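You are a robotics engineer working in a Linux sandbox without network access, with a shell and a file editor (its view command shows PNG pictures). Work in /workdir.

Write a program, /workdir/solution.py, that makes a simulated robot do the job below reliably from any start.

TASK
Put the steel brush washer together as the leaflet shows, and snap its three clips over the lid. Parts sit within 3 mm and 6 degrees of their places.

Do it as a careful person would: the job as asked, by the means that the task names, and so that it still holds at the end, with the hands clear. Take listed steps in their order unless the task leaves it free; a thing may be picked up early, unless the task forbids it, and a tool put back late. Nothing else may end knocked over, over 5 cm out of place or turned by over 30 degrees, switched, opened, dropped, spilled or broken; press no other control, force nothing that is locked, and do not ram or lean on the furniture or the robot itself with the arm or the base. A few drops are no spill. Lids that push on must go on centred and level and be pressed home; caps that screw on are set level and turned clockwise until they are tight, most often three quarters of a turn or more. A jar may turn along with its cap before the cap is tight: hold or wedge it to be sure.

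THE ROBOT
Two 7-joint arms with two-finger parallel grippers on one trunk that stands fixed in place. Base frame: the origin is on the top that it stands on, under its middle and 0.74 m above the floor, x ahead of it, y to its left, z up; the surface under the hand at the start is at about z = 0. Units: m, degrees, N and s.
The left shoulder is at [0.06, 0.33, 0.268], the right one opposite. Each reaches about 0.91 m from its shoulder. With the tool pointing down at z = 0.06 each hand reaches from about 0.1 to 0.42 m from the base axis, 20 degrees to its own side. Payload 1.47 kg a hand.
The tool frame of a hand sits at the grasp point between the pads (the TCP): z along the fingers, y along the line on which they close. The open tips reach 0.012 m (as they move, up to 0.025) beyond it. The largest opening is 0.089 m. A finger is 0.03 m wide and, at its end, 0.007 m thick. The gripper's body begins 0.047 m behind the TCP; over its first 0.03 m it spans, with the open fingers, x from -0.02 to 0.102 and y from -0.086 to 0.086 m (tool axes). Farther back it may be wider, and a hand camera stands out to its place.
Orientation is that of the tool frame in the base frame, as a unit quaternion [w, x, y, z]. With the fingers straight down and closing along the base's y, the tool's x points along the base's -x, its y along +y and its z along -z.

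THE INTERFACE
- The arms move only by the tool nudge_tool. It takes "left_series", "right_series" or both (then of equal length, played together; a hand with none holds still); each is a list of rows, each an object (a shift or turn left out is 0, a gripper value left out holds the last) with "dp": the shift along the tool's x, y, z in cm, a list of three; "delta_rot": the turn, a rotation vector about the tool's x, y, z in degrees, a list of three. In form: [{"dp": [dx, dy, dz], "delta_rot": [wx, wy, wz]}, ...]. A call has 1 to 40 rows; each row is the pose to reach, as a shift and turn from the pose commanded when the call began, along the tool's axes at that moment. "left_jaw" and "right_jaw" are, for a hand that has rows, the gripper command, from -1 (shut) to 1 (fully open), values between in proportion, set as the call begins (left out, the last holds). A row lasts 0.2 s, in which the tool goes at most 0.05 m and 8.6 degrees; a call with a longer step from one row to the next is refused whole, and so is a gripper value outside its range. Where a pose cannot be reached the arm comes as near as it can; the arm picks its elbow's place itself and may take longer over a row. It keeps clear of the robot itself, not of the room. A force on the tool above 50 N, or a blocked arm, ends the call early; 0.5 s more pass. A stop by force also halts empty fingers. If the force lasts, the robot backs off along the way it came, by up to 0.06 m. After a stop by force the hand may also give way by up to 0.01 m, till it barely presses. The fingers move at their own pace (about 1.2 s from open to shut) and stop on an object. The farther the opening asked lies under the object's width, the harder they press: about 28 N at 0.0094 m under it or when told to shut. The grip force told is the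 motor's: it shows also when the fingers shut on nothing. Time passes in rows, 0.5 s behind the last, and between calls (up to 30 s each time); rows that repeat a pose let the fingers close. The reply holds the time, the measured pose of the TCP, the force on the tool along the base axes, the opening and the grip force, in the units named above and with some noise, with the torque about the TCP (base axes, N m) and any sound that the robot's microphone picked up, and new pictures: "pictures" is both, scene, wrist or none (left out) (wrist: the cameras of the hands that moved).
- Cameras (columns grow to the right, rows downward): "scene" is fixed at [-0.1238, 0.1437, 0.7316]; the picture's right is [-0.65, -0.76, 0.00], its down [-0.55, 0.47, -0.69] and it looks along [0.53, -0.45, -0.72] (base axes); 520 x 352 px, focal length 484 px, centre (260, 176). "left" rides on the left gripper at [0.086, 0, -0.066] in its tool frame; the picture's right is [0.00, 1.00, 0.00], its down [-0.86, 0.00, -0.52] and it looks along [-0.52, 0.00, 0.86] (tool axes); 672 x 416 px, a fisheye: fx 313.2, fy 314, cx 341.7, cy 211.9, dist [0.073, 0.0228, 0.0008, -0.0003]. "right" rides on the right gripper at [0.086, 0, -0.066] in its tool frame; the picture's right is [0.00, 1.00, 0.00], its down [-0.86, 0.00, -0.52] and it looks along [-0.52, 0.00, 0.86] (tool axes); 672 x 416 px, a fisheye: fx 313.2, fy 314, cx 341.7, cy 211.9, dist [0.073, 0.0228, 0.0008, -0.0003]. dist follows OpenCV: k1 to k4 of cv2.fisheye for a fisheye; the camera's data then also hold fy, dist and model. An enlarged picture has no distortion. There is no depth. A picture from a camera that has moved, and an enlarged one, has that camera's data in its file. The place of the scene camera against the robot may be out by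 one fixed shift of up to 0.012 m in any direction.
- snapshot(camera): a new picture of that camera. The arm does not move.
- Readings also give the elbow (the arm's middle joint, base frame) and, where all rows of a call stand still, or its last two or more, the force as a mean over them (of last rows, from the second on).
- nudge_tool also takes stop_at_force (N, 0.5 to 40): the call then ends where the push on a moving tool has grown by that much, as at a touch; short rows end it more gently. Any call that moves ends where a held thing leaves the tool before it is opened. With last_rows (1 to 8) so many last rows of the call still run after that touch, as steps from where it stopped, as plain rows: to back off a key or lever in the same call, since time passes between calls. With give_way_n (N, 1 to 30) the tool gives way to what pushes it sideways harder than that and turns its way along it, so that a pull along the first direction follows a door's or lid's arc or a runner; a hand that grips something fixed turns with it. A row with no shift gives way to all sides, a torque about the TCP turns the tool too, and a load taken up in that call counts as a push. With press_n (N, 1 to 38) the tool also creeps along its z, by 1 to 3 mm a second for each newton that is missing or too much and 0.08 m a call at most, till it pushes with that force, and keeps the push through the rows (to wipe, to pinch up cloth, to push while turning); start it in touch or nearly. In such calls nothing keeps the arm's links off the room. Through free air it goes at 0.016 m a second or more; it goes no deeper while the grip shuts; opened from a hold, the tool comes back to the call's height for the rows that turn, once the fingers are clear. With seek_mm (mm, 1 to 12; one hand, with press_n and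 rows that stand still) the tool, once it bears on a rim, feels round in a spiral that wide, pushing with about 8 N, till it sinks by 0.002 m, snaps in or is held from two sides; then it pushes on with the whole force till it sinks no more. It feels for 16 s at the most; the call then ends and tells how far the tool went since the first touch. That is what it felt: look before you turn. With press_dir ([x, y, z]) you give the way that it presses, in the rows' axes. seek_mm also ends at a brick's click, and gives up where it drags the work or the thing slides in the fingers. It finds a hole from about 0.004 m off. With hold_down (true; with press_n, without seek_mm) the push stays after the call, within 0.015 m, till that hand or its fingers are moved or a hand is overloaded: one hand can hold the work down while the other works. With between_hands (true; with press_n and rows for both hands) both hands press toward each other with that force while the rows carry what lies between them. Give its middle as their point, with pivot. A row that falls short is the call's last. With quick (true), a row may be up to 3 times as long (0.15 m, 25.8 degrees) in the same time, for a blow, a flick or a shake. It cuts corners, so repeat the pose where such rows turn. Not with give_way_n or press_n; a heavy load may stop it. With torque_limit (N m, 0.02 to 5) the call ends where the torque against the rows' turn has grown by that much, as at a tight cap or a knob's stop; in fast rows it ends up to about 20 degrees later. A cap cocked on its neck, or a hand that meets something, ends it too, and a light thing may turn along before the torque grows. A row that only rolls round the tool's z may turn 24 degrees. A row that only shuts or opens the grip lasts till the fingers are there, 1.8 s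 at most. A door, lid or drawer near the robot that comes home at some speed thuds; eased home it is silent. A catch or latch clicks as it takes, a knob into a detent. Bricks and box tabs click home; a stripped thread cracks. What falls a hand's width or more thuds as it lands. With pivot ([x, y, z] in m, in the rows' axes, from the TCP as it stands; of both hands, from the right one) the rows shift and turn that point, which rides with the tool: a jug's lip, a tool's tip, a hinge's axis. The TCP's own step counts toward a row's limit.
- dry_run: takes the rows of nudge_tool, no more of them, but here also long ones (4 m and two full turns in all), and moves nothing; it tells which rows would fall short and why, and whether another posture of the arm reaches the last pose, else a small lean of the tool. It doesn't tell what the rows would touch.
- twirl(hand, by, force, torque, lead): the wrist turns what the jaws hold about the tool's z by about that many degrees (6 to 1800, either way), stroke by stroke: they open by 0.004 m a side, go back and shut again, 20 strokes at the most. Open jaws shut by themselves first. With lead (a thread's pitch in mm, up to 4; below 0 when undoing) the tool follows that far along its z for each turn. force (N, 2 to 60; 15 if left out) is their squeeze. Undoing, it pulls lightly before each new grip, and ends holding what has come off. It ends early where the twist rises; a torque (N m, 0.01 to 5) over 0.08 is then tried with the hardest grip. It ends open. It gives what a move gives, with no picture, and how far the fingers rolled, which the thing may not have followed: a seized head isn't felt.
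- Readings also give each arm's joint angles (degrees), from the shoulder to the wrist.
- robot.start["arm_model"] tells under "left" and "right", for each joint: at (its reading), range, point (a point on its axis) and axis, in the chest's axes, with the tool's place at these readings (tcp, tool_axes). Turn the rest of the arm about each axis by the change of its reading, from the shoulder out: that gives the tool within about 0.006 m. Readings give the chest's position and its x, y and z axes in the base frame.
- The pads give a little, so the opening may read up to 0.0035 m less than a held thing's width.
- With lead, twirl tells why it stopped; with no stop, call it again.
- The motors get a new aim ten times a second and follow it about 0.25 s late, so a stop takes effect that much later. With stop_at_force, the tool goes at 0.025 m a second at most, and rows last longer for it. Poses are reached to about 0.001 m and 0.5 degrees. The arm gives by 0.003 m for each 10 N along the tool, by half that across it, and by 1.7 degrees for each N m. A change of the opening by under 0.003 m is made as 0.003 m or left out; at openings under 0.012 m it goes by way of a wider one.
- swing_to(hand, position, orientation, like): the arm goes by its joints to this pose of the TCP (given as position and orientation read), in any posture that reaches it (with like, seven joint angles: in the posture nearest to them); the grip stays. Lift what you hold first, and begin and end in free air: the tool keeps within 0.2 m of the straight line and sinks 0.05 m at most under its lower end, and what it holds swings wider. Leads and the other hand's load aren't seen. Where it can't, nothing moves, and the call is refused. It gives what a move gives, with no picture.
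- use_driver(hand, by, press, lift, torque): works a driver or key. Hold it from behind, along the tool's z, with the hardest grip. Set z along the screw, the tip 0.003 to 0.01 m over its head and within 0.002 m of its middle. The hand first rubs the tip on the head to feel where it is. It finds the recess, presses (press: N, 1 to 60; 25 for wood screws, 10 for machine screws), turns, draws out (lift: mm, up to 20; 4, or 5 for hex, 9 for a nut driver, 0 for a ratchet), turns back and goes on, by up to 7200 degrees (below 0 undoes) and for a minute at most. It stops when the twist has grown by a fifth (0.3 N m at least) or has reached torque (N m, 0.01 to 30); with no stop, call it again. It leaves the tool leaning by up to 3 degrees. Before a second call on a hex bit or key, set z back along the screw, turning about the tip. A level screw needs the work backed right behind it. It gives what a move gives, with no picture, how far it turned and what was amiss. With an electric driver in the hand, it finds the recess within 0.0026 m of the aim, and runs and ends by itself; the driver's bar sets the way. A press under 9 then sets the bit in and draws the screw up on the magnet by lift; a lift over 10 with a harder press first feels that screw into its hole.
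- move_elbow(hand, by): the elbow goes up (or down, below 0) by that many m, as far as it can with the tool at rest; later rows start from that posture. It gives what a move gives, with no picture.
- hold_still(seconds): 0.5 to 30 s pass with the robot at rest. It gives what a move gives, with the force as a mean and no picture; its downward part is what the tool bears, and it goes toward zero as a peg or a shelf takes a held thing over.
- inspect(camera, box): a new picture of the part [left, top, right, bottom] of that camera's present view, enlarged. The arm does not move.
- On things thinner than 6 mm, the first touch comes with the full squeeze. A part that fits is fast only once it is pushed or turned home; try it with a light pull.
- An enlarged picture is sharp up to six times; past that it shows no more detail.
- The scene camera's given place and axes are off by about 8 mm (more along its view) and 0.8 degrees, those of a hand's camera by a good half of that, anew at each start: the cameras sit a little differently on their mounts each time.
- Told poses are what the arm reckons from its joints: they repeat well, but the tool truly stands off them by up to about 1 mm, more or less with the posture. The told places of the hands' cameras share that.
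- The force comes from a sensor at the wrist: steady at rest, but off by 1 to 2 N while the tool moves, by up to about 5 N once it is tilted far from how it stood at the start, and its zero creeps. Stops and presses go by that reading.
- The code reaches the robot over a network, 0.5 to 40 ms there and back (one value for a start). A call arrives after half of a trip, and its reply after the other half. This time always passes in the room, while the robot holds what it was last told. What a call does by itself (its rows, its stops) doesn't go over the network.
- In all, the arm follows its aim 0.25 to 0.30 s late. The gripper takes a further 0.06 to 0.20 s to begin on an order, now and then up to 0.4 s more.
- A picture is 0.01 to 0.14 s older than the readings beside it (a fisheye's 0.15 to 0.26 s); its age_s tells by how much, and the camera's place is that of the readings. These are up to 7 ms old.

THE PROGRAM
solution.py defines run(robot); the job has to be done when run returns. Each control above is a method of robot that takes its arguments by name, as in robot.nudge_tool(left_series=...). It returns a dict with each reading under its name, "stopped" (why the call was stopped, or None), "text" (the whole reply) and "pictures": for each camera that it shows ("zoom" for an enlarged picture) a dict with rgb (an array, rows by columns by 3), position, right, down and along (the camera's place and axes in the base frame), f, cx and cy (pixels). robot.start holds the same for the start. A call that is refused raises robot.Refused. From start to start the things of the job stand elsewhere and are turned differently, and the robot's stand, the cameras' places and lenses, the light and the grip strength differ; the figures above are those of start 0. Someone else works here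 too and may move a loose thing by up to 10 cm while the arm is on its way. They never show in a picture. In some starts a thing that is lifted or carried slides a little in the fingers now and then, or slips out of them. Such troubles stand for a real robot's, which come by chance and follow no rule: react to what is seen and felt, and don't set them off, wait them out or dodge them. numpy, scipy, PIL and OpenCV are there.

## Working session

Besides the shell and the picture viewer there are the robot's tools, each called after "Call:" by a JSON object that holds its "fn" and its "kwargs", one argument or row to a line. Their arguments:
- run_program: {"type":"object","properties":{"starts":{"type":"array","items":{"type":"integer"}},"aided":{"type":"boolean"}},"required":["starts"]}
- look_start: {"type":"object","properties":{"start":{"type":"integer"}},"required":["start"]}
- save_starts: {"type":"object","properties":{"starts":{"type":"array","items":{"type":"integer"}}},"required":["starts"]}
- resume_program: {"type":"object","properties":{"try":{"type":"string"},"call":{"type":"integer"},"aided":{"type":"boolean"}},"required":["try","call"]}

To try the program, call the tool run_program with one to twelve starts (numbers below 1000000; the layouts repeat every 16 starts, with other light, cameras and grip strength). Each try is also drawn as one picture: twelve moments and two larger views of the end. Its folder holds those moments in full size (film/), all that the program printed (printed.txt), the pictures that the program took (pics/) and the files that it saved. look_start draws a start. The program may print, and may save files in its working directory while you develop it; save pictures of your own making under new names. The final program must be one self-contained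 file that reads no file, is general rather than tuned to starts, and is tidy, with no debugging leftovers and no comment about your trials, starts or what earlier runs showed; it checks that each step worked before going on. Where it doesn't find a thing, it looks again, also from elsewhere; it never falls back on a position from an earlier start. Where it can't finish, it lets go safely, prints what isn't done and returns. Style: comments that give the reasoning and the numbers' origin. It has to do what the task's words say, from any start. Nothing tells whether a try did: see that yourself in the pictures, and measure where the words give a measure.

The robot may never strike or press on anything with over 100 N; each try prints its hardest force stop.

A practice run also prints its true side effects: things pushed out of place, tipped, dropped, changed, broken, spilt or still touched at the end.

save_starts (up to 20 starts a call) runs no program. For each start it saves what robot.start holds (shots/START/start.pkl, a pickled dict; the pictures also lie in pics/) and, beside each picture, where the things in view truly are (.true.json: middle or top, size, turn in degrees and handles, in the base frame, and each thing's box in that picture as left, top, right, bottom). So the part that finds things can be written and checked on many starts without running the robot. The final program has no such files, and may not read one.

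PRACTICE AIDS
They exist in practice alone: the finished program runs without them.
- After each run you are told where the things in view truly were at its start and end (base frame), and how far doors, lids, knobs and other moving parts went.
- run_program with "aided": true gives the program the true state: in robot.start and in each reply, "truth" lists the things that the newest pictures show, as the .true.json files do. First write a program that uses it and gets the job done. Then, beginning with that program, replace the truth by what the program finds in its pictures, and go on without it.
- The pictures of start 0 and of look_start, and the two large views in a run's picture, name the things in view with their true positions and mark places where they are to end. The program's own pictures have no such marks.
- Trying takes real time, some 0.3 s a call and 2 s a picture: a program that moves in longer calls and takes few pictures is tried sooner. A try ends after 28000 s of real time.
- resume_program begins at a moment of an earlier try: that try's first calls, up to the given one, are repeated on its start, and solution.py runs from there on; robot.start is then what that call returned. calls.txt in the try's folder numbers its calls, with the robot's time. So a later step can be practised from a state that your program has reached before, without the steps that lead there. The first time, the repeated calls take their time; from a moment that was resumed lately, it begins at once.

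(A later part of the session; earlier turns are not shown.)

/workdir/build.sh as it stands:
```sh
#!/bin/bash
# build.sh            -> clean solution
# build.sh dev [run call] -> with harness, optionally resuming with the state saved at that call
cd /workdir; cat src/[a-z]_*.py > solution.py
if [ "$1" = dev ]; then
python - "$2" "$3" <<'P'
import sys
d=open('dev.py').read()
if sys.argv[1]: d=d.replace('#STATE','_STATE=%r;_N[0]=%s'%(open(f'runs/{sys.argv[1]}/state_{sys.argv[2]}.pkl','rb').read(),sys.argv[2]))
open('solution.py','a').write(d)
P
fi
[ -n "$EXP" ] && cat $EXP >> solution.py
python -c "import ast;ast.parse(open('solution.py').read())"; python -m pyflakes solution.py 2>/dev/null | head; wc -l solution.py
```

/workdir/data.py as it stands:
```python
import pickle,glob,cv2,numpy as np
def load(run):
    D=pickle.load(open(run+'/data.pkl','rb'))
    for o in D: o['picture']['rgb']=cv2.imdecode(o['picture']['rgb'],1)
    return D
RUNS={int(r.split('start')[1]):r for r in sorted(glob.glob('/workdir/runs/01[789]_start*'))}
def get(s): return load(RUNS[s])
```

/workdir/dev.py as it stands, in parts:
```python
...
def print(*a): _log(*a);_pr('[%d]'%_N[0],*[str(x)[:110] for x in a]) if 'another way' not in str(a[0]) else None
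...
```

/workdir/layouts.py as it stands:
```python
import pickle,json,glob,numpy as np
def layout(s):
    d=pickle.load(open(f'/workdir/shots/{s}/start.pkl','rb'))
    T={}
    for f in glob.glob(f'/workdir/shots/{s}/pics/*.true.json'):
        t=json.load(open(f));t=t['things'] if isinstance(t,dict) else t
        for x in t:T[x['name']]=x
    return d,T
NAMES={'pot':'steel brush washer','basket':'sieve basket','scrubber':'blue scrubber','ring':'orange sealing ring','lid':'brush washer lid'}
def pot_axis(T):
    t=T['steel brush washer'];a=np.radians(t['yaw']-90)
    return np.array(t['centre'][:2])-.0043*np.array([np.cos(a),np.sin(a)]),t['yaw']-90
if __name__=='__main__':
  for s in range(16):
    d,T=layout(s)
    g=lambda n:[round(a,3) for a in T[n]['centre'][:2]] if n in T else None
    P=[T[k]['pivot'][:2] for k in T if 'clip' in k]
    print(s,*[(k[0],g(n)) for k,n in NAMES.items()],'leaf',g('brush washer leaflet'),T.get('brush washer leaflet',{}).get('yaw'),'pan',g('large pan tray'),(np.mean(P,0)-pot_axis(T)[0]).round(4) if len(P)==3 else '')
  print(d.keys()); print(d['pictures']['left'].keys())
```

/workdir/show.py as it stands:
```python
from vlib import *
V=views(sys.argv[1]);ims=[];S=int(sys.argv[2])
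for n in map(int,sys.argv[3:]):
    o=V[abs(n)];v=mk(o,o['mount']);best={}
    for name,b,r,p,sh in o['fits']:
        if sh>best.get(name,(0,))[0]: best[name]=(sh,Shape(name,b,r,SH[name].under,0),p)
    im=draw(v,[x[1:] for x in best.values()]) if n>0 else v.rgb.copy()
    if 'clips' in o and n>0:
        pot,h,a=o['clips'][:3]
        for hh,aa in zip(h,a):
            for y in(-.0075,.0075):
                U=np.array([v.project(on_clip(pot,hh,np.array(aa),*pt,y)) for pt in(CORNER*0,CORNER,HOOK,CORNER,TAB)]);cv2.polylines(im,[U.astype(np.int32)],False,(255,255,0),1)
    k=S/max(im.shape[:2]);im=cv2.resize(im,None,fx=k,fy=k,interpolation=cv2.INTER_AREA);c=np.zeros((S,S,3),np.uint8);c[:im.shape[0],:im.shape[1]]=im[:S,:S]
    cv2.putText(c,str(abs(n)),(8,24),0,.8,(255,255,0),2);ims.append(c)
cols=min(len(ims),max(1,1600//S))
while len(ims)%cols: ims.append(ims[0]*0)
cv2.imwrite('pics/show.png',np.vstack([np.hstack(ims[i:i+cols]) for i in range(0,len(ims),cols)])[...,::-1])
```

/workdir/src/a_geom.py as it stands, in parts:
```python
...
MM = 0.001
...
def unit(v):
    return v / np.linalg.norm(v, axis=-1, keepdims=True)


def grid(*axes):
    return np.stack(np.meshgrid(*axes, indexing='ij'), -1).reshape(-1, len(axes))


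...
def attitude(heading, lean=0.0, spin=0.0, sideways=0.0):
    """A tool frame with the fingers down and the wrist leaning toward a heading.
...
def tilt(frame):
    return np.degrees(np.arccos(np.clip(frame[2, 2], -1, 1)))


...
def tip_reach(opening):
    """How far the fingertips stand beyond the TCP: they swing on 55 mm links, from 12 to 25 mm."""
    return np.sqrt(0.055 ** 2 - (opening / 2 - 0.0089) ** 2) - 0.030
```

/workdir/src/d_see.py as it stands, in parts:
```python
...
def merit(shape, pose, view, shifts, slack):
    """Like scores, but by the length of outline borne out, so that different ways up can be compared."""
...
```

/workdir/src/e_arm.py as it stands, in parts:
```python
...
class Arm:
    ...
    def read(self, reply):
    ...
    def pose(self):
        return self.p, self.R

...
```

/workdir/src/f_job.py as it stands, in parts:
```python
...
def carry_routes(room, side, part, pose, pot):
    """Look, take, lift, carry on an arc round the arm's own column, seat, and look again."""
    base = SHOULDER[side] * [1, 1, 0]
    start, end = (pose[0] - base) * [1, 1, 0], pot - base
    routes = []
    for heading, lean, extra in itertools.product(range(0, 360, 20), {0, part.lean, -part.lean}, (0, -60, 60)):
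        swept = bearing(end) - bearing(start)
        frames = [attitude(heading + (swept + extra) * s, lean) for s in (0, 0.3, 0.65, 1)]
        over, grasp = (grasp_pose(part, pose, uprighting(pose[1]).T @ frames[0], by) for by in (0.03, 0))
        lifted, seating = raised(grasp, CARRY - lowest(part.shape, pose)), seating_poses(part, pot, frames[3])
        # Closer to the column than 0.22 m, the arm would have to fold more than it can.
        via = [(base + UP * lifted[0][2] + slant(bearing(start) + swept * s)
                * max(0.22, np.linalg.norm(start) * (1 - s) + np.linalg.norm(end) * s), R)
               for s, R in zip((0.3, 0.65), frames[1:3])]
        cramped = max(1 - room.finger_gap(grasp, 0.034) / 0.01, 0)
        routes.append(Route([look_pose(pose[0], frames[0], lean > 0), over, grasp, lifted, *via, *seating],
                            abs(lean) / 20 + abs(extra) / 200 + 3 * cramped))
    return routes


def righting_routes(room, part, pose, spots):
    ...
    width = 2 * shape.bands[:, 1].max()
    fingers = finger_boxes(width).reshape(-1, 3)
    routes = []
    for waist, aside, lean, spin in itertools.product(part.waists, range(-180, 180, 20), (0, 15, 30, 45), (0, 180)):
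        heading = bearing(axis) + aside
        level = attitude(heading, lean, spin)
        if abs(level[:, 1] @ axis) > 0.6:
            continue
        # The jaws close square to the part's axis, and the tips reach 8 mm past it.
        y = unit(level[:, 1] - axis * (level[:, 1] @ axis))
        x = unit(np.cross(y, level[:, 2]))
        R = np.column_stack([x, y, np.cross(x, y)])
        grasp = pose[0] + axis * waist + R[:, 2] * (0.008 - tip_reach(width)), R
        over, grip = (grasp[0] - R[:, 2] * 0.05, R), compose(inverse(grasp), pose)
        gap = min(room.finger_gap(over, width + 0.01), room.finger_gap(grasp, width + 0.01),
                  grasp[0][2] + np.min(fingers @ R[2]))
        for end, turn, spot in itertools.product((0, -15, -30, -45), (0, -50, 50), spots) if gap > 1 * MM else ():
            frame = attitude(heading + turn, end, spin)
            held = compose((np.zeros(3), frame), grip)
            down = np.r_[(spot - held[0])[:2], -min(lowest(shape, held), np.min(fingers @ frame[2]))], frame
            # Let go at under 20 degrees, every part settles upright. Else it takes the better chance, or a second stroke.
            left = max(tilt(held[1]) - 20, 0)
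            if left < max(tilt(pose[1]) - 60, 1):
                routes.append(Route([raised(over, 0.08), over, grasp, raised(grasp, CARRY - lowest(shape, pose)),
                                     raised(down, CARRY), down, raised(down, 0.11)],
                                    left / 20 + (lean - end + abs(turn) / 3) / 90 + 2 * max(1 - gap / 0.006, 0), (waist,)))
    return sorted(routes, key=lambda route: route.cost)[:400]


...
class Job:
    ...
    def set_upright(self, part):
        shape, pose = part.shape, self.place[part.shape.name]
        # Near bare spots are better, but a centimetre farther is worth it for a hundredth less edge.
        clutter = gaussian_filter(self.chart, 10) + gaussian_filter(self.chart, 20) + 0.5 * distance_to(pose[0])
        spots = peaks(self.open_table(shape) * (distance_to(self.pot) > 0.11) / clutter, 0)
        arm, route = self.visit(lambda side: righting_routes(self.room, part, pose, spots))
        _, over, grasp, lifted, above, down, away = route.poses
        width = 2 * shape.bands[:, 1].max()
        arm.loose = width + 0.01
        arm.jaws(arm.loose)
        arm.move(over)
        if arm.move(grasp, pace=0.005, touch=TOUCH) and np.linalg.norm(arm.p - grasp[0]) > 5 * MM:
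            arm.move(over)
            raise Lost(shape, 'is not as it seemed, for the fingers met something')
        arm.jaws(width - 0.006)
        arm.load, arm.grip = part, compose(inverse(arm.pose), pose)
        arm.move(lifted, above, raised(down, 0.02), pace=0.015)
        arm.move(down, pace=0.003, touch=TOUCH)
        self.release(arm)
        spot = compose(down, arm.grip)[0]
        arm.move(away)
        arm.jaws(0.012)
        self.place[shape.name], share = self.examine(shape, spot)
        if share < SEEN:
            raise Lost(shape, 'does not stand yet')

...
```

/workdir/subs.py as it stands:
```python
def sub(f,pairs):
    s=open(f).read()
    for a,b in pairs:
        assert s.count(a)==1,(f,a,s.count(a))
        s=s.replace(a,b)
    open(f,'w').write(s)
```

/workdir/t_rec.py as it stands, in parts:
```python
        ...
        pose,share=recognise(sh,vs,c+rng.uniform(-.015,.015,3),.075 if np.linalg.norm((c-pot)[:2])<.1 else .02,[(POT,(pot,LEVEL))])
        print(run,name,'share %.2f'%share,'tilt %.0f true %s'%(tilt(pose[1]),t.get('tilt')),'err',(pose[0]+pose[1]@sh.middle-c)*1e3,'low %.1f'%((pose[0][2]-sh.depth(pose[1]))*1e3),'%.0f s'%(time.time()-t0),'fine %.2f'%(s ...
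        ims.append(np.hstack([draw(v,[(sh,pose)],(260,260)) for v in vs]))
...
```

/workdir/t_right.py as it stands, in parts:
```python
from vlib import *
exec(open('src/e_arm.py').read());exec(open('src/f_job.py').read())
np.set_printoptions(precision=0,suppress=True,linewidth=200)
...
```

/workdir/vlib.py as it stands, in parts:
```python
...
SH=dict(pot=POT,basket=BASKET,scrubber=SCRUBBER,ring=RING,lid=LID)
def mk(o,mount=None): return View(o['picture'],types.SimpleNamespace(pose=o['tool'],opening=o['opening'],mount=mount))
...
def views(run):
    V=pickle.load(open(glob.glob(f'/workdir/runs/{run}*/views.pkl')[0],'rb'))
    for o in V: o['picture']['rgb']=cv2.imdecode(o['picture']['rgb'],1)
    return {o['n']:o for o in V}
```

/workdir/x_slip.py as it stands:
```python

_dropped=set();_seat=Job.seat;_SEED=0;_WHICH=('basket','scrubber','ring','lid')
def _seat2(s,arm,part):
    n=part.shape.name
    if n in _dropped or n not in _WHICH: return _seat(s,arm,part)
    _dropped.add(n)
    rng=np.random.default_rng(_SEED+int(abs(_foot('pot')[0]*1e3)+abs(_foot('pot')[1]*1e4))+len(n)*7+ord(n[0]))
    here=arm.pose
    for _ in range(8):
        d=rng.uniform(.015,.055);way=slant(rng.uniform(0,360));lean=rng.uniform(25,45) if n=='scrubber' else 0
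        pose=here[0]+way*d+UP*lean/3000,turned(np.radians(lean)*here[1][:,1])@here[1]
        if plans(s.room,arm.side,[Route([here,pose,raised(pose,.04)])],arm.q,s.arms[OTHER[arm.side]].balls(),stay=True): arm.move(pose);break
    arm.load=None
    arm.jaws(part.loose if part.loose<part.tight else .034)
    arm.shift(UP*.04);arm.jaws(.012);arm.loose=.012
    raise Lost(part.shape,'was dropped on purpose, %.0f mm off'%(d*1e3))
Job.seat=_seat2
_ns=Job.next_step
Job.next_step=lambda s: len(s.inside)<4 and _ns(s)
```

```bash
cd /workdir && python - <<'P'
from subs import sub
sub('src/f_job.py',[
("""    routes = []
    for waist, aside, lean, spin in itertools.product(part.waists, range(-180, 180, 20), (0, 15, 30, 45), (0, 180)):
""","""    # Leaning toward its camera, the hand comes near the table sooner than the other way.
    leans, routes = {0: (0, 15, 30), 180: (0, 20, 40, 55)}, []
    starts = [(spin, lean) for spin in leans for lean in leans[spin]]
    for waist, aside, (spin, lean) in itertools.product(part.waists, range(-180, 180, 20), starts):
"""),
("tips reach 8 mm past it","tips reach 6 mm past it"),("(0.008 - tip_reach(width))","(0.006 - tip_reach(width))"),
("itertools.product((0, -15, -30, -45), (0, -50, 50), spots)","itertools.product(leans[180 - spin], (0, -50, 50), spots)"),
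("attitude(heading + turn, end, spin)","attitude(heading + turn, -end, spin)"),
("(lean - end + abs(turn) / 3)","(lean + end + abs(turn) / 3)"),
("        # Near bare spots are better, but a centimetre farther is worth it for a hundredth less edge.\n","        # The best spots are near, and have no edges within 5 cm.\n"),
])
P
OMP_NUM_THREADS=1 timeout 100 python t_right.py | head -6; EXP=x_slip.py ./build.sh dev
```

```text
lid 140 [289. -28.] 153 0.2 10.1 s ['r n308 cost 3.9 gap 22 lean 15/55 left 70', 'l n555 cost 3.7 gap 22 lean 15/55 left 70']
lid 140 [ 356. -253.] 261 0.2 11.9 s ['r n251 cost 3.5 gap 28 lean 40/30 left 70', 'l n300 cost 3.7 gap 27 lean 15/55 left 70']
lid 140 [ 284. -242.] 252 0.2 12.2 s ['r n252 cost 4.2 gap 28 lean 10/55 left 86', 'l n546 cost 3.7 gap 23 lean 15/55 left 70']
scrubber 114 [ 336. -203.] 396 0.2 18.7 s ['r n719 cost 2.6 gap 22 lean 30/40 left 44', 'l n492 cost 2.9 gap 25 lean 30/40 left 46']
scrubber 114 [431. -92.] 400 0.2 23.0 s ['r n1039 cost 2.7 gap 28 lean 15/40 left 59', 'l n883 cost 2.8 gap 28 lean 15/40 left 59']
1881 solution.py
```

Call:
{"fn": "run_program", "kwargs": {
  "starts": [12,10],
  "aided": true
}}

```text
start 12: the program ran to its end; ended at 857 s after 292 calls; force stops 0; side effects: none; picture: runs/032_start12/film.png
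truly, at the start (base frame, m): steel brush washer middle [0.258, -0.183, 0.033], turned 121.0 degrees; sieve basket middle [0.451, -0.179, 0.025], turned 141.0 degrees; blue scrubber middle [0.365, -0.2, 0.023], turned 100.0 degrees; orange sealing ring middle [0.343, -0.364, 0.018], turned -95.0 degrees; brush washer lid middle [0.178, -0.432, 0.015], turned -24.0 degrees; first toggle clip middle [0.303, -0.156, 0.033], turned to 115.0 degrees (shut 0.0, open 115.0); draining tray middle [0.379, -0.407, 0.007], turned -95.0 degrees; violet watercolour pan middle [0.307, 0.027, 0.012], turned -96.0 degrees; three well mixing dish middle [0.377, 0.097, 0.014], turned -90.0 degrees; black watercolour pan middle [0.307, 0.075, 0.012], turned -87.0 degrees; scarlet watercolour pan middle [0.243, 0.026, 0.012], turned -85.0 degrees; third toggle clip middle [0.257, -0.24, 0.033], turned to 115.0 degrees (shut 0.0, open 115.0); second toggle clip middle [0.208, -0.158, 0.033], turned to 115.0 degrees (shut 0.0, open 115.0); large pan tray middle [0.315, 0.097, 0.005], turned -90.0 degrees; maroon watercolour pan middle [0.307, 0.121, 0.012], turned -92.0 degrees; sky watercolour pan middle [0.243, 0.072, 0.012], turned -96.0 degrees
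truly, at the end (base frame, m): steel brush washer middle [0.258, -0.183, 0.033], turned 120.0 degrees; sieve basket middle [0.304, -0.268, 0.026], turned -36.0 degrees; blue scrubber middle [0.38, -0.182, 0.023], turned 159.0 degrees; orange sealing ring middle [0.343, -0.364, 0.018], turned -95.0 degrees; brush washer lid middle [0.178, -0.432, 0.015], turned -24.0 degrees; violet watercolour pan middle [0.307, 0.027, 0.012], turned -96.0 degrees; black watercolour pan middle [0.307, 0.075, 0.012], turned -87.0 degrees; three well mixing dish middle [0.377, 0.097, 0.014], turned -90.0 degrees; first toggle clip middle [0.303, -0.157, 0.033], turned to 115.0 degrees (shut 0.0, open 115.0); scarlet watercolour pan middle [0.243, 0.026, 0.012], turned -85.0 degrees; large pan tray middle [0.315, 0.097, 0.005], turned -90.0 degrees; maroon watercolour pan middle [0.307, 0.121, 0.012], turned -92.0 degrees; sky watercolour pan middle [0.243, 0.072, 0.012], turned -96.0 degrees; cobalt watercolour pan middle [0.243, 0.12, 0.012], turned -93.0 degrees; forest watercolour pan middle [0.307, 0.165, 0.012], turned -97.0 degrees; second toggle clip middle [0.208, -0.157, 0.033], turned to 115.0 degrees (shut 0.0, open 115.0)
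truly, parts that move: first toggle clip turns from 0 (shut) to 115 (open) degrees: 115 at the start, 115 to 115 on the way, 115 at the end; third toggle clip turns from 0 (shut) to 115 (open) degrees: 115 at the start, 115 to 115 on the way, 115 at the end; second toggle clip turns from 0 (shut) to 115 (open) degrees: 115 at the start, 115 to 115 on the way, 115 at the end
[56] Setback: the basket was dropped on purpose, 29 mm off
[180] Setback: the basket does not stand yet
Traceback (most recent call last):
  File "solution.py", line 1859, in run
    try: _run(_R(robot))
         ~~~~^^^^^^^^^^^
  File "solution.py", line 1751, in run
    job.work()
    ~~~~~~~~^^
  File "solution.py", line 1735, in work
    if not self.next_step():
           ~~~~~~~~~~~~~~^^
  File "solution.py", line 1881, in <lambda>
    Job.next_step=lambda s: len(s.inside)<4 and _ns(s)
                                                ~~~^^^
  File "solution.py", line 1828, in g
    if n=='next_step': return f(s)
                              ~^^^
  File "solution.py", line 1718, in next_step
    self.put_in(PARTS[len(self.inside)])
    ~~~~~~~~~~~^^^^^^^^^^^^^^^^^^^^^^^^^
  File "solution.py", line 1831, in g
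    return f(s,*a,**k)
  File "solution.py", line 1553, in put_in
    return self.set_upright(part)
           ~~~~~~~~~~~~~~~~^^^^^^
  File "solution.py", line 1831, in g
    return f(s,*a,**k)
  File "solution.py", line 1525, in set_upright
    arm, route = self.visit(lambda side: righting_routes(self.room, part, pose, spots))
                 ~~~~~~~~~~^^^^^^^^^^^^^^^^^^^^^^^^^^^^^^^^^^^^^^^^^^^^^^^^^^^^^^^^^^^^
  File "solution.py", line 1252, in visit
    feasible = plans(self.room, side, offered, self.arms[side].q, resting(OTHER[side]))
  File "solution.py", line 353, in plans
    q, which = np.concatenate(entries), np.repeat(np.arange(len(routes)), [len(e) for e in entries])
               ~~~~~~~~~~~~~~^^^^^^^^^
ValueError: need at least one array to concatenate

start 10: the program ran to its end; ended at 1045 s after 445 calls; force stops 0; side effects: none; picture: runs/032_start10/film.png
truly, at the start (base frame, m): steel brush washer middle [0.284, -0.08, 0.033], turned -105.0 degrees; sieve basket middle [0.328, -0.173, 0.025], turned -96.0 degrees; blue scrubber middle [0.211, -0.259, 0.023], turned 85.0 degrees; orange sealing ring middle [0.311, -0.333, 0.018], turned -92.0 degrees; brush washer lid middle [0.147, -0.489, 0.015], turned -58.0 degrees; third toggle clip middle [0.326, -0.042, 0.033], turned to 115.0 degrees (shut 0.0, open 115.0); second toggle clip middle [0.301, -0.134, 0.033], turned to 115.0 degrees (shut 0.0, open 115.0); draining tray middle [0.35, -0.374, 0.007], turned -92.0 degrees; first toggle clip middle [0.234, -0.066, 0.033], turned to 115.0 degrees (shut 0.0, open 115.0); violet watercolour pan middle [0.307, 0.027, 0.012], turned -96.0 degrees; brush washer leaflet middle [0.585, -0.248, 0.133], turned -95.0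 degrees; three well mixing dish middle [0.377, 0.097, 0.014], turned -90.0 degrees; black watercolour pan middle [0.307, 0.076, 0.012], turned -87.0 degrees; scarlet watercolour pan middle [0.243, 0.027, 0.012], turned -85.0 degrees; large pan tray middle [0.315, 0.097, 0.005], turned -90.0 degrees; sky watercolour pan middle [0.243, 0.073, 0.012], turned -96.0 degrees
truly, at the end (base frame, m): steel brush washer middle [0.285, -0.079, 0.033], turned -105.0 degrees; sieve basket middle [0.287, -0.08, 0.031], turned -58.0 degrees; blue scrubber middle [0.288, -0.08, 0.033], turned -137.0 degrees; orange sealing ring middle [0.294, -0.032, 0.027], turned -74.0 degrees; brush washer lid middle [0.147, -0.489, 0.015], turned -58.0 degrees; second toggle clip middle [0.302, -0.133, 0.033], turned to 115.0 degrees (shut 0.0, open 115.0); first toggle clip middle [0.234, -0.065, 0.033], turned to 115.0 degrees (shut 0.0, open 115.0); third toggle clip middle [0.327, -0.041, 0.033], turned to 115.0 degrees (shut 0.0, open 115.0); violet watercolour pan middle [0.294, 0.018, 0.012], turned -100.0 degrees; scarlet watercolour pan middle [0.243, 0.026, 0.012], turned -85.0 degrees; black watercolour pan middle [0.307, 0.075, 0.012], turned -87.0 degrees; sky watercolour pan middle [0.243, 0.073, 0.012], turned -96.0 degrees; large pan tray middle [0.315, 0.097, 0.005], turned -90.0 degrees; three well mixing dish middle [0.38, 0.093, 0.014], turned -89.0 degrees; draining tray middle [0.35, -0.374, 0.007], turned -92.0 degrees; maroon watercolour pan middle [0.307, 0.121, 0.012], turned -92.0 degrees
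truly, parts that move: third toggle clip turns from 0 (shut) to 115 (open) degrees: 115 at the start, 115 to 115 on the way, 115 at the end; second toggle clip turns from 0 (shut) to 115 (open) degrees: 115 at the start, 115 to 115 on the way, 115 at the end; first toggle clip turns from 0 (shut) to 115 (open) degrees: 115 at the start, 115 to 115 on the way, 115 at the end
[54] Setback: the basket was dropped on purpose, 38 mm off
[136] Setback: the basket is not where it was
[226] Setback: the scrubber was dropped on purpose, 27 mm off
[379] Setback: the ring was dropped on purpose, 54 mm off
Traceback (most recent call last):
  File "solution.py", line 1859, in run
    try: _run(_R(robot))
         ~~~~^^^^^^^^^^^
  File "solution.py", line 1751, in run
    job.work()
    ~~~~~~~~^^
  File "solution.py", line 1735, in work
    if not self.next_step():
           ~~~~~~~~~~~~~~^^
  File "solution.py", line 1881, in <lambda>
    Job.next_step=lambda s: len(s.inside)<4 and _ns(s)
                                                ~~~^^^
  File "solution.py", line 1828, in g
    if n=='next_step': return f(s)
                              ~^^^
  File "solution.py", line 1718, in next_step
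    self.put_in(PARTS[len(self.inside)])
    ~~~~~~~~~~~^^^^^^^^^^^^^^^^^^^^^^^^^
  File "solution.py", line 1831, in g
    return f(s,*a,**k)
  File "solution.py", line 1553, in put_in
    return self.set_upright(part)
           ~~~~~~~~~~~~~~~~^^^^^^
  File "solution.py", line 1831, in g
    return f(s,*a,**k)
  File "solution.py", line 1525, in set_upright
    arm, route = self.visit(lambda side: righting_routes(self.room, part, pose, spots))
                 ~~~~~~~~~~^^^^^^^^^^^^^^^^^^^^^^^^^^^^^^^^^^^^^^^^^^^^^^^^^^^^^^^^^^^^
  File "solution.py", line 1252, in visit
    feasible = plans(self.room, side, offered, self.arms[side].q, resting(OTHER[side]))
  File "solution.py", line 353, in plans
    q, which = np.concatenate(entries), np.repeat(np.arange(len(routes)), [len(e) for e in entries])
               ~~~~~~~~~~~~~~^^^^^^^^^
ValueError: need at least one array to concatenate
```

```bash
cd /workdir; cat > lg2.sh <<'E'
#!/bin/bash
# lg2.sh RUN : recovery lines
for d in "$@"; do for r in /workdir/runs/$d*; do echo "== $(basename $r)"; grep -v "fit look \|fit look_in\|fit take\|both\|clips h\|calib\|let_go\|^  \|lift_clip\|snap_clip" $r/log.txt | sed 's/; the commanded pose[^(]*//; s/the force on the tool changed by as much as was asked/touch/; s/array//g' | awk '/ plan /{l=$0;next} {if(l&&/set_upright|stop|Setback/)print l; l=""; print}' | cut -c1-170 | head -${N:-60}; done; done
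E
chmod +x lg2.sh; ./lg2.sh 032
```

```text
== 032_start10
[34] put_in basket
[34]  plan left cost 0.07 gap 48 [] [ 34  18  29 110 -10  55 -12]
[54] Setback: the basket was dropped on purpose, 38 mm off
[54] locate basket
[68] examine basket [ 215. -120.    0.]
[80]   fit recognise basket l 0.57 [ 230.8 -119.9    0.3] tilt 1.3 err [-1.6  1.2 -0. ] tt 0
[80] examine basket [ 308. -143.    0.]
[89]   fit recognise basket l 0.20 [ 295.8 -120.5   11.5] tilt 35.9 err [60.2 14.8  6.4] tt 0
[89] examine basket [287. -79.  -0.]
[100]   fit recognise basket l 0.20 [273.5 -80.7  28.1] tilt 20.5 err [48.9 42.6 26.1] tt 0
[100] examine basket [243. 152.   0.]
[118]   fit recognise basket r 0.19 [248.5 194.5  45.8] tilt 94.5 err [ 15.2 291.   18.9] tt 0
[118] examine basket [240. 100.   0.]
[128]   fit recognise basket r 0.18 [248.6  39.3  54.7] tilt 101.9 err [ 16.  184.4  24.7] tt 0
[128] put_in basket
[128]  plan right cost 0.13 gap 48 [] [  67  -27  -20  155  -12   51 -144]
[136] Setback: the basket is not where it was
[138] locate basket
[148] examine basket [ 308. -143.    0.]
[165]   fit recognise basket l 0.19 [ 287.2 -107.2   14.5] tilt 20.7 err [136.   -4.5  12.5] tt 0
[165] examine basket [140. -88.   0.]
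[174]   fit recognise basket l 0.62 [150.6 -93.2  -0. ] tilt 1.0 err [-0.4  0.4 -0.4] tt 0
[174] put_in basket
[190] seat basket
[202]   stop: stopped in row 6 (left hand): touch('l', ([286.7, -80.6,  64.5]), ([0.3, 0.1, 0.4]))
[206] put_in scrubber
[206]  plan left cost 0.11 gap 27 [] [ 68  39  15  76 -10  66 144]
[226] Setback: the scrubber was dropped on purpose, 27 mm off
[226] locate scrubber
[245] examine scrubber [ 308. -140.    0.]
[257]   fit recognise scrubber l 0.01 [313.5 -96.6  48.5] tilt 103.0 err [ -93.  -140.7   14.5] tt 90
[257] examine scrubber [390.  27.   0.]
[266]   fit recognise scrubber l 0.45 [367.8  26.2  27.6] tilt 79.0 err [0.  0.1 3. ] tt 90
[266] examine scrubber [148. -83.   0.]
[277]   fit recognise scrubber l 0.00 [115.8 -38.3  35.1] tilt 108.8 err [-247.9  -78.9   -1.1] tt 90
[277] examine scrubber [288. -80.  -0.]
[290]   fit recognise scrubber l 0.00 [ 271.3 -107.4   63.9] tilt 104.4 err [ -92.2 -151.    29.3] tt 90
[290] put_in scrubber
[290] set_upright scrubber
[290]  plan left cost 0.94 gap 30 [0.] [ 43   9 -16 117  29  72  54]
[298]   stop: stopped in row 12 (left hand): touch('l', ([377.9,  31.8,  46.5]), ([ 0.2, -0.1,  0.5]))
[305] examine scrubber [ 401. -156.   10.]
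[322]   fit recognise scrubber r 0.67 [ 402.2 -159.8   -0.6] tilt 0.5 err [-0.6  0.3 -1.1] tt 0
[322] put_in scrubber
[338] seat scrubber
[348]   stop: stopped in row 5 (right hand): touch('r', ([287.2, -79.9,  71.7]), ([ 0.3, -0.5,  0.4]))
[352] put_in ring
[357]  plan left cost 0.27 gap 54 [] [ 68  49  -2  58   2  73 -54]
[379] Setback: the ring was dropped on purpose, 54 mm off
[379] locate ring
[391] examine ring [ 308. -333.    0.]
[404]   fit recognise ring l 0.15 [ 314.2 -307.2   33.3] tilt 72.2 err [  20.3 -271.9    7.3] tt 60
[404] examine ring [ 308. -143.    0.]
[415]   fit recognise ring l 0.00 [280.9 -98.2  94. ] tilt 71.6 err [-16.  -67.9  68.1] tt 60
[415] examine ring [ 215. -238.    0.]
[427]   fit recognise ring l 0.00 [ 263.4 -285.8   55.7] tilt 97.9 err [ -34.1 -253.7   28.2] tt 60
[427] examine ring [287. -79.  -0.]
[445]   fit recognise ring r 0.88 [294.7 -34.7  24.5] tilt 60.1 err [ 0.1  0.2 -0.8] tt 60
[445] put_in ring
[445] set_upright ring
== 032_start12
[36] put_in basket
[36]  plan left cost 0.07 gap 48 [] [ 60  29 -11  91   6  60 -12]
[56] Setback: the basket was dropped on purpose, 29 mm off
[56] locate basket
[70] examine basket [ 313. -273.    0.]
[83]   fit recognise basket l 0.39 [ 289.2 -288.2   25.7] tilt 89.9 err [-0.1 -0.4 -0.2] tt 90
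[83] examine basket [ 393. -165.    0.]
[92]   fit recognise basket l 0.12 [ 376.6 -186.6   -8.8] tilt 11.0 err [ 76.2  84.4 -10.6] tt 90
[92] examine basket [ 493. -175.    0.]
[109]   fit recognise basket r 0.08 [ 459.3 -201.5   51. ] tilt 146.9 err [141.8  66.9   4.3] tt 90
[109] examine basket [235. 130.   0.]
[119]   fit recognise basket r 0.18 [259.  164.   24.8] tilt 75.3 err [-68.9 431.3   5. ] tt 90
[119] examine basket [ 255. -185.    0.]
[136]   fit recognise basket l 0.25 [ 249.  -189.9   -4.9] tilt 2.4 err [-54.4  77.3  -6.2] tt 90
[136] examine basket [378.  82.   0.]
[145]   fit recognise basket l 0.40 [411.8 117.1  35.4] tilt 75.2 err [ 83.9 384.8  15.7] tt 90
[145] examine basket [240.  20.   0.]
[157]   fit recognise basket l 0.26 [216.4  36.4  45.4] tilt 108.2 err [-64.2 304.1  11.7] tt 90
[157] put_in basket
[157] set_upright basket
[171] examine basket [ 425. -101.   10.]
[180]   fit recognise basket l 0.11 [ 371.  -142.4   27.4] tilt 25.3 err [ 76.7 121.4  23.7] tt 90
[180] Setback: the basket does not stand yet
[182] locate basket
[200] examine basket [ 313. -273.    0.]
[213]   fit recognise basket l 0.60 [ 318.5 -248.9   25.1] tilt 89.7 err [-0.2 -0.6 -0.8] tt 90
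[213] examine basket [ 393. -165.    0.]
[222]   fit recognise basket l 0.14 [ 375.6 -185.6   -8.6] tilt 11.8 err [ 75.4  85.7 -10.5] tt 90
[222] examine basket [ 495. -175.    0.]
[234]   fit recognise basket l 0.10 [ 509.4 -185.5   64.1] tilt 158.6 err [207.7  73.7  15.1] tt 90
[234] examine basket [235. 130.   0.]
[251]   fit recognise basket r 0.23 [267.5 162.3  44.7] tilt 69.7 err [-59.6 430.7  27.3] tt 90
[251] examine basket [ 255. -185.    0.]
[265]   fit recognise basket l 0.25 [ 248.4 -189.6   -8.3] tilt 3.7 err [-54.7  77.1  -9.7] tt 90
[265] examine basket [378.  87.   0.]
[274]   fit recognise basket l 0.42 [411.7 117.8  33.8] tilt 75.0 err [ 83.9 385.6  14.1] tt 90
[274] examine basket [375.  32.   0.]
[292]   fit recognise basket r 0.41 [410.5  74.6  24. ] tilt 71.8 err [ 83.1 342.6   5.8] tt 90
[292] put_in basket
[292] set_upright basket
[292] Traceback (most recent call last):
ValueError: need at least one  to concatenate

[292] cpu 661
```

View /workdir/runs/032_start12/film.png

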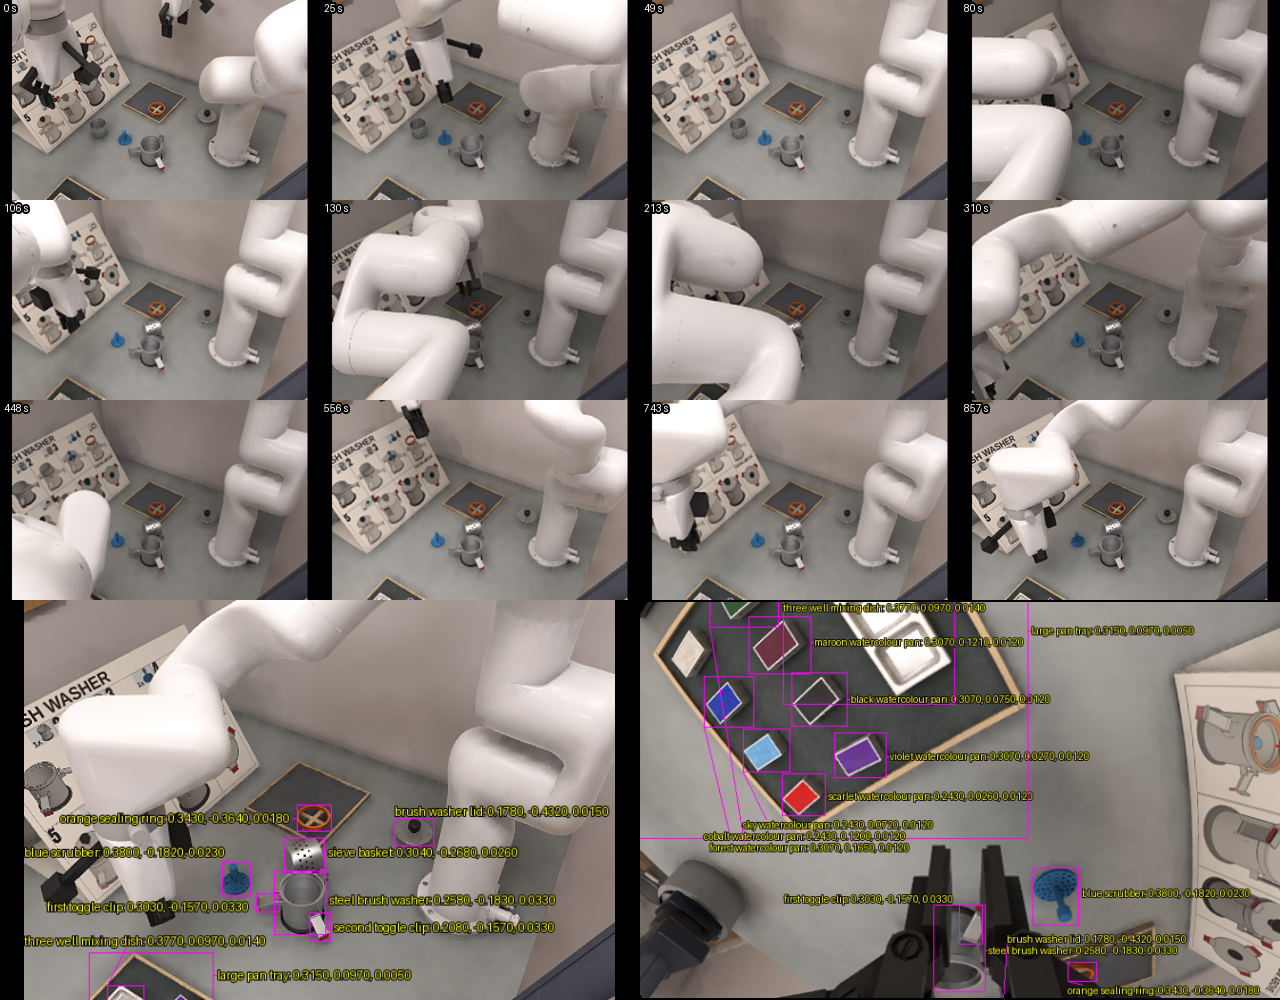

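```bash
cd /workdir && cat > t_acc.py <<'E'
from vlib import *
np.set_printoptions(precision=1,suppress=True,linewidth=200)
for run in sys.argv[1:]:
    V=views(run);ns=sorted(V);L=open(glob.glob(f'runs/{run}*/log.txt')[0]).read().split('\n')
    for l in L:
        if 'fit recognise' not in l: continue
        n=int(l[1:l.index(']')]);i=ns.index(n);z=[V[k] for k in ns[i-2:i+1]];vs=[mk(o,o['mount']) for o in z]
        name,_,_,pose,share=z[0]['fits'][-1];sh=SH[name];t=z[-1]['truth'][NAMES[name]]
        err=np.linalg.norm(pose[0]+pose[1]@sh.middle-t['centre'])*1e3
        m=[np.array([merit(sh,pose,v,np.zeros((1,3)),s*MM)[0]*1e3 for v in vs]) for s in (.6,.3)]
        off=[np.mean([merit(sh,pose,v,unit(grid([-1,1],[-1,1],[0]))*.004,s*MM).mean()*1e3 for v in vs]) for s in (.6,.3)]
        print('TRUE ' if err<5 else 'false',run[-2:],n,name,'tilt %.0f'%tilt(pose[1]),'share %.2f'%share,'merit',m[0].round(),'mean %.0f %.0f'%(m[0].mean(),m[1].mean()),'contrast %.0f %.0f'%(m[0].mean()-off[0],m[1].mean()-off[1]))
E
python t_acc.py 032_start10 032_start12 | sort -k4,4 -k1,1 -s; sed -n '/\[128\]/,/\[138\]/p' runs/032_start10/log.txt | cut -c1-150; python show.py 032_start10 400 74 136 138 266
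```

```text
TRUE  10 80 basket tilt 1 share 0.57 merit [170. 267. 299.] mean 245 281 contrast 204 235
TRUE  10 174 basket tilt 1 share 0.62 merit [214. 296. 300.] mean 270 311 contrast 213 246
TRUE  12 83 basket tilt 90 share 0.39 merit [148. 172. 189.] mean 170 185 contrast 147 163
TRUE  12 213 basket tilt 90 share 0.60 merit [107. 190. 181.] mean 159 191 contrast 150 181
false 10 89 basket tilt 36 share 0.20 merit [206.  95.  76.] mean 126 139 contrast 104 118
false 10 100 basket tilt 20 share 0.20 merit [153. 116. 232.] mean 167 185 contrast 82 91
false 10 118 basket tilt 94 share 0.19 merit [-61.  44.  66.] mean 16 15 contrast 54 55
false 10 128 basket tilt 102 share 0.18 merit [11.  2. 18.] mean 10 13 contrast 59 65
false 10 165 basket tilt 21 share 0.19 merit [ 94. 159. 178.] mean 144 149 contrast 75 77
false 12 92 basket tilt 11 share 0.12 merit [-1. 32. 11.] mean 14 20 contrast 34 41
false 12 109 basket tilt 147 share 0.08 merit [-75.  14.  20.] mean -14 -16 contrast 18 19
false 12 119 basket tilt 75 share 0.18 merit [14. 59. -3.] mean 23 36 contrast 67 79
false 12 136 basket tilt 2 share 0.25 merit [ 76. 267. 159.] mean 167 177 contrast 86 91
false 12 145 basket tilt 75 share 0.40 merit [ -8. 119.  86.] mean 66 76 contrast 74 79
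false 12 157 basket tilt 108 share 0.26 merit [-8. 63. 87.] mean 47 56 contrast 79 87
false 12 180 basket tilt 25 share 0.11 merit [-68.  11.   8.] mean -16 -12 contrast 27 33
false 12 222 basket tilt 12 share 0.14 merit [-15.  43.  13.] mean 14 20 contrast 27 31
false 12 234 basket tilt 159 share 0.10 merit [-55.  21.  10.] mean -8 -9 contrast 28 30
false 12 251 basket tilt 70 share 0.23 merit [-13.  47.  81.] mean 38 52 contrast 66 79
false 12 265 basket tilt 4 share 0.25 merit [ 80. 272. 138.] mean 163 176 contrast 89 96
false 12 274 basket tilt 75 share 0.42 merit [ -5. 105.  62.] mean 54 63 contrast 74 81
false 12 292 basket tilt 72 share 0.41 merit [ 10.  43. 159.] mean 71 77 contrast 85 93
TRUE  10 445 ring tilt 60 share 0.88 merit [ -4. 353. 389.] mean 246 272 contrast 252 279
false 10 404 ring tilt 72 share 0.15 merit [ 0. -4.  8.] mean 2 5 contrast 23 30
false 10 415 ring tilt 72 share 0.00 merit [-34. -20. -22.] mean -25 -29 contrast 0 0
false 10 427 ring tilt 98 share 0.00 merit [-13. -32. -21.] mean -22 -24 contrast 0 0
TRUE  10 266 scrubber tilt 79 share 0.45 merit [ 84. 111. 105.] mean 100 113 contrast 82 95
TRUE  10 322 scrubber tilt 1 share 0.67 merit [ 97. 128. 147.] mean 124 145 contrast 119 139
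false 10 257 scrubber tilt 103 share 0.01 merit [-22. -22. -20.] mean -21 -23 contrast 0 0
false 10 277 scrubber tilt 109 share 0.00 merit [-27. -21. -25.] mean -24 -25 contrast 0 0
false 10 290 scrubber tilt 104 share 0.00 merit [-24. -21. -22.] mean -22 -24 contrast 0 0
[128]   fit recognise basket r 0.18 [248.6  39.3  54.7] tilt 101.9 err [ 16.  184.4  24.7] tt 0
[128] put_in basket
[128]  plan right cost 0.13 gap 48 [] [  67  -27  -20  155  -12   51 -144]
[134]   fit look basket r 0.85 [ 233.2 -121.    -0.4] tilt 0.5 err [ 0.   0.1 -0.7] tt 0
[136]   fit look basket r 0.18 [ 250.6 -104.3   -5.3] tilt 0.8 err [99.5 -9.9 -5.6] tt 0
[136] Setback: the basket is not where it was
[136] let_go
[138] locate basketTraceback (most recent call last):
  File "/workdir/show.py", line 4, in <module>
    o=V[abs(n)];v=mk(o,o['mount']);best={}
      ~^^^^^^^^
KeyError: 74
```

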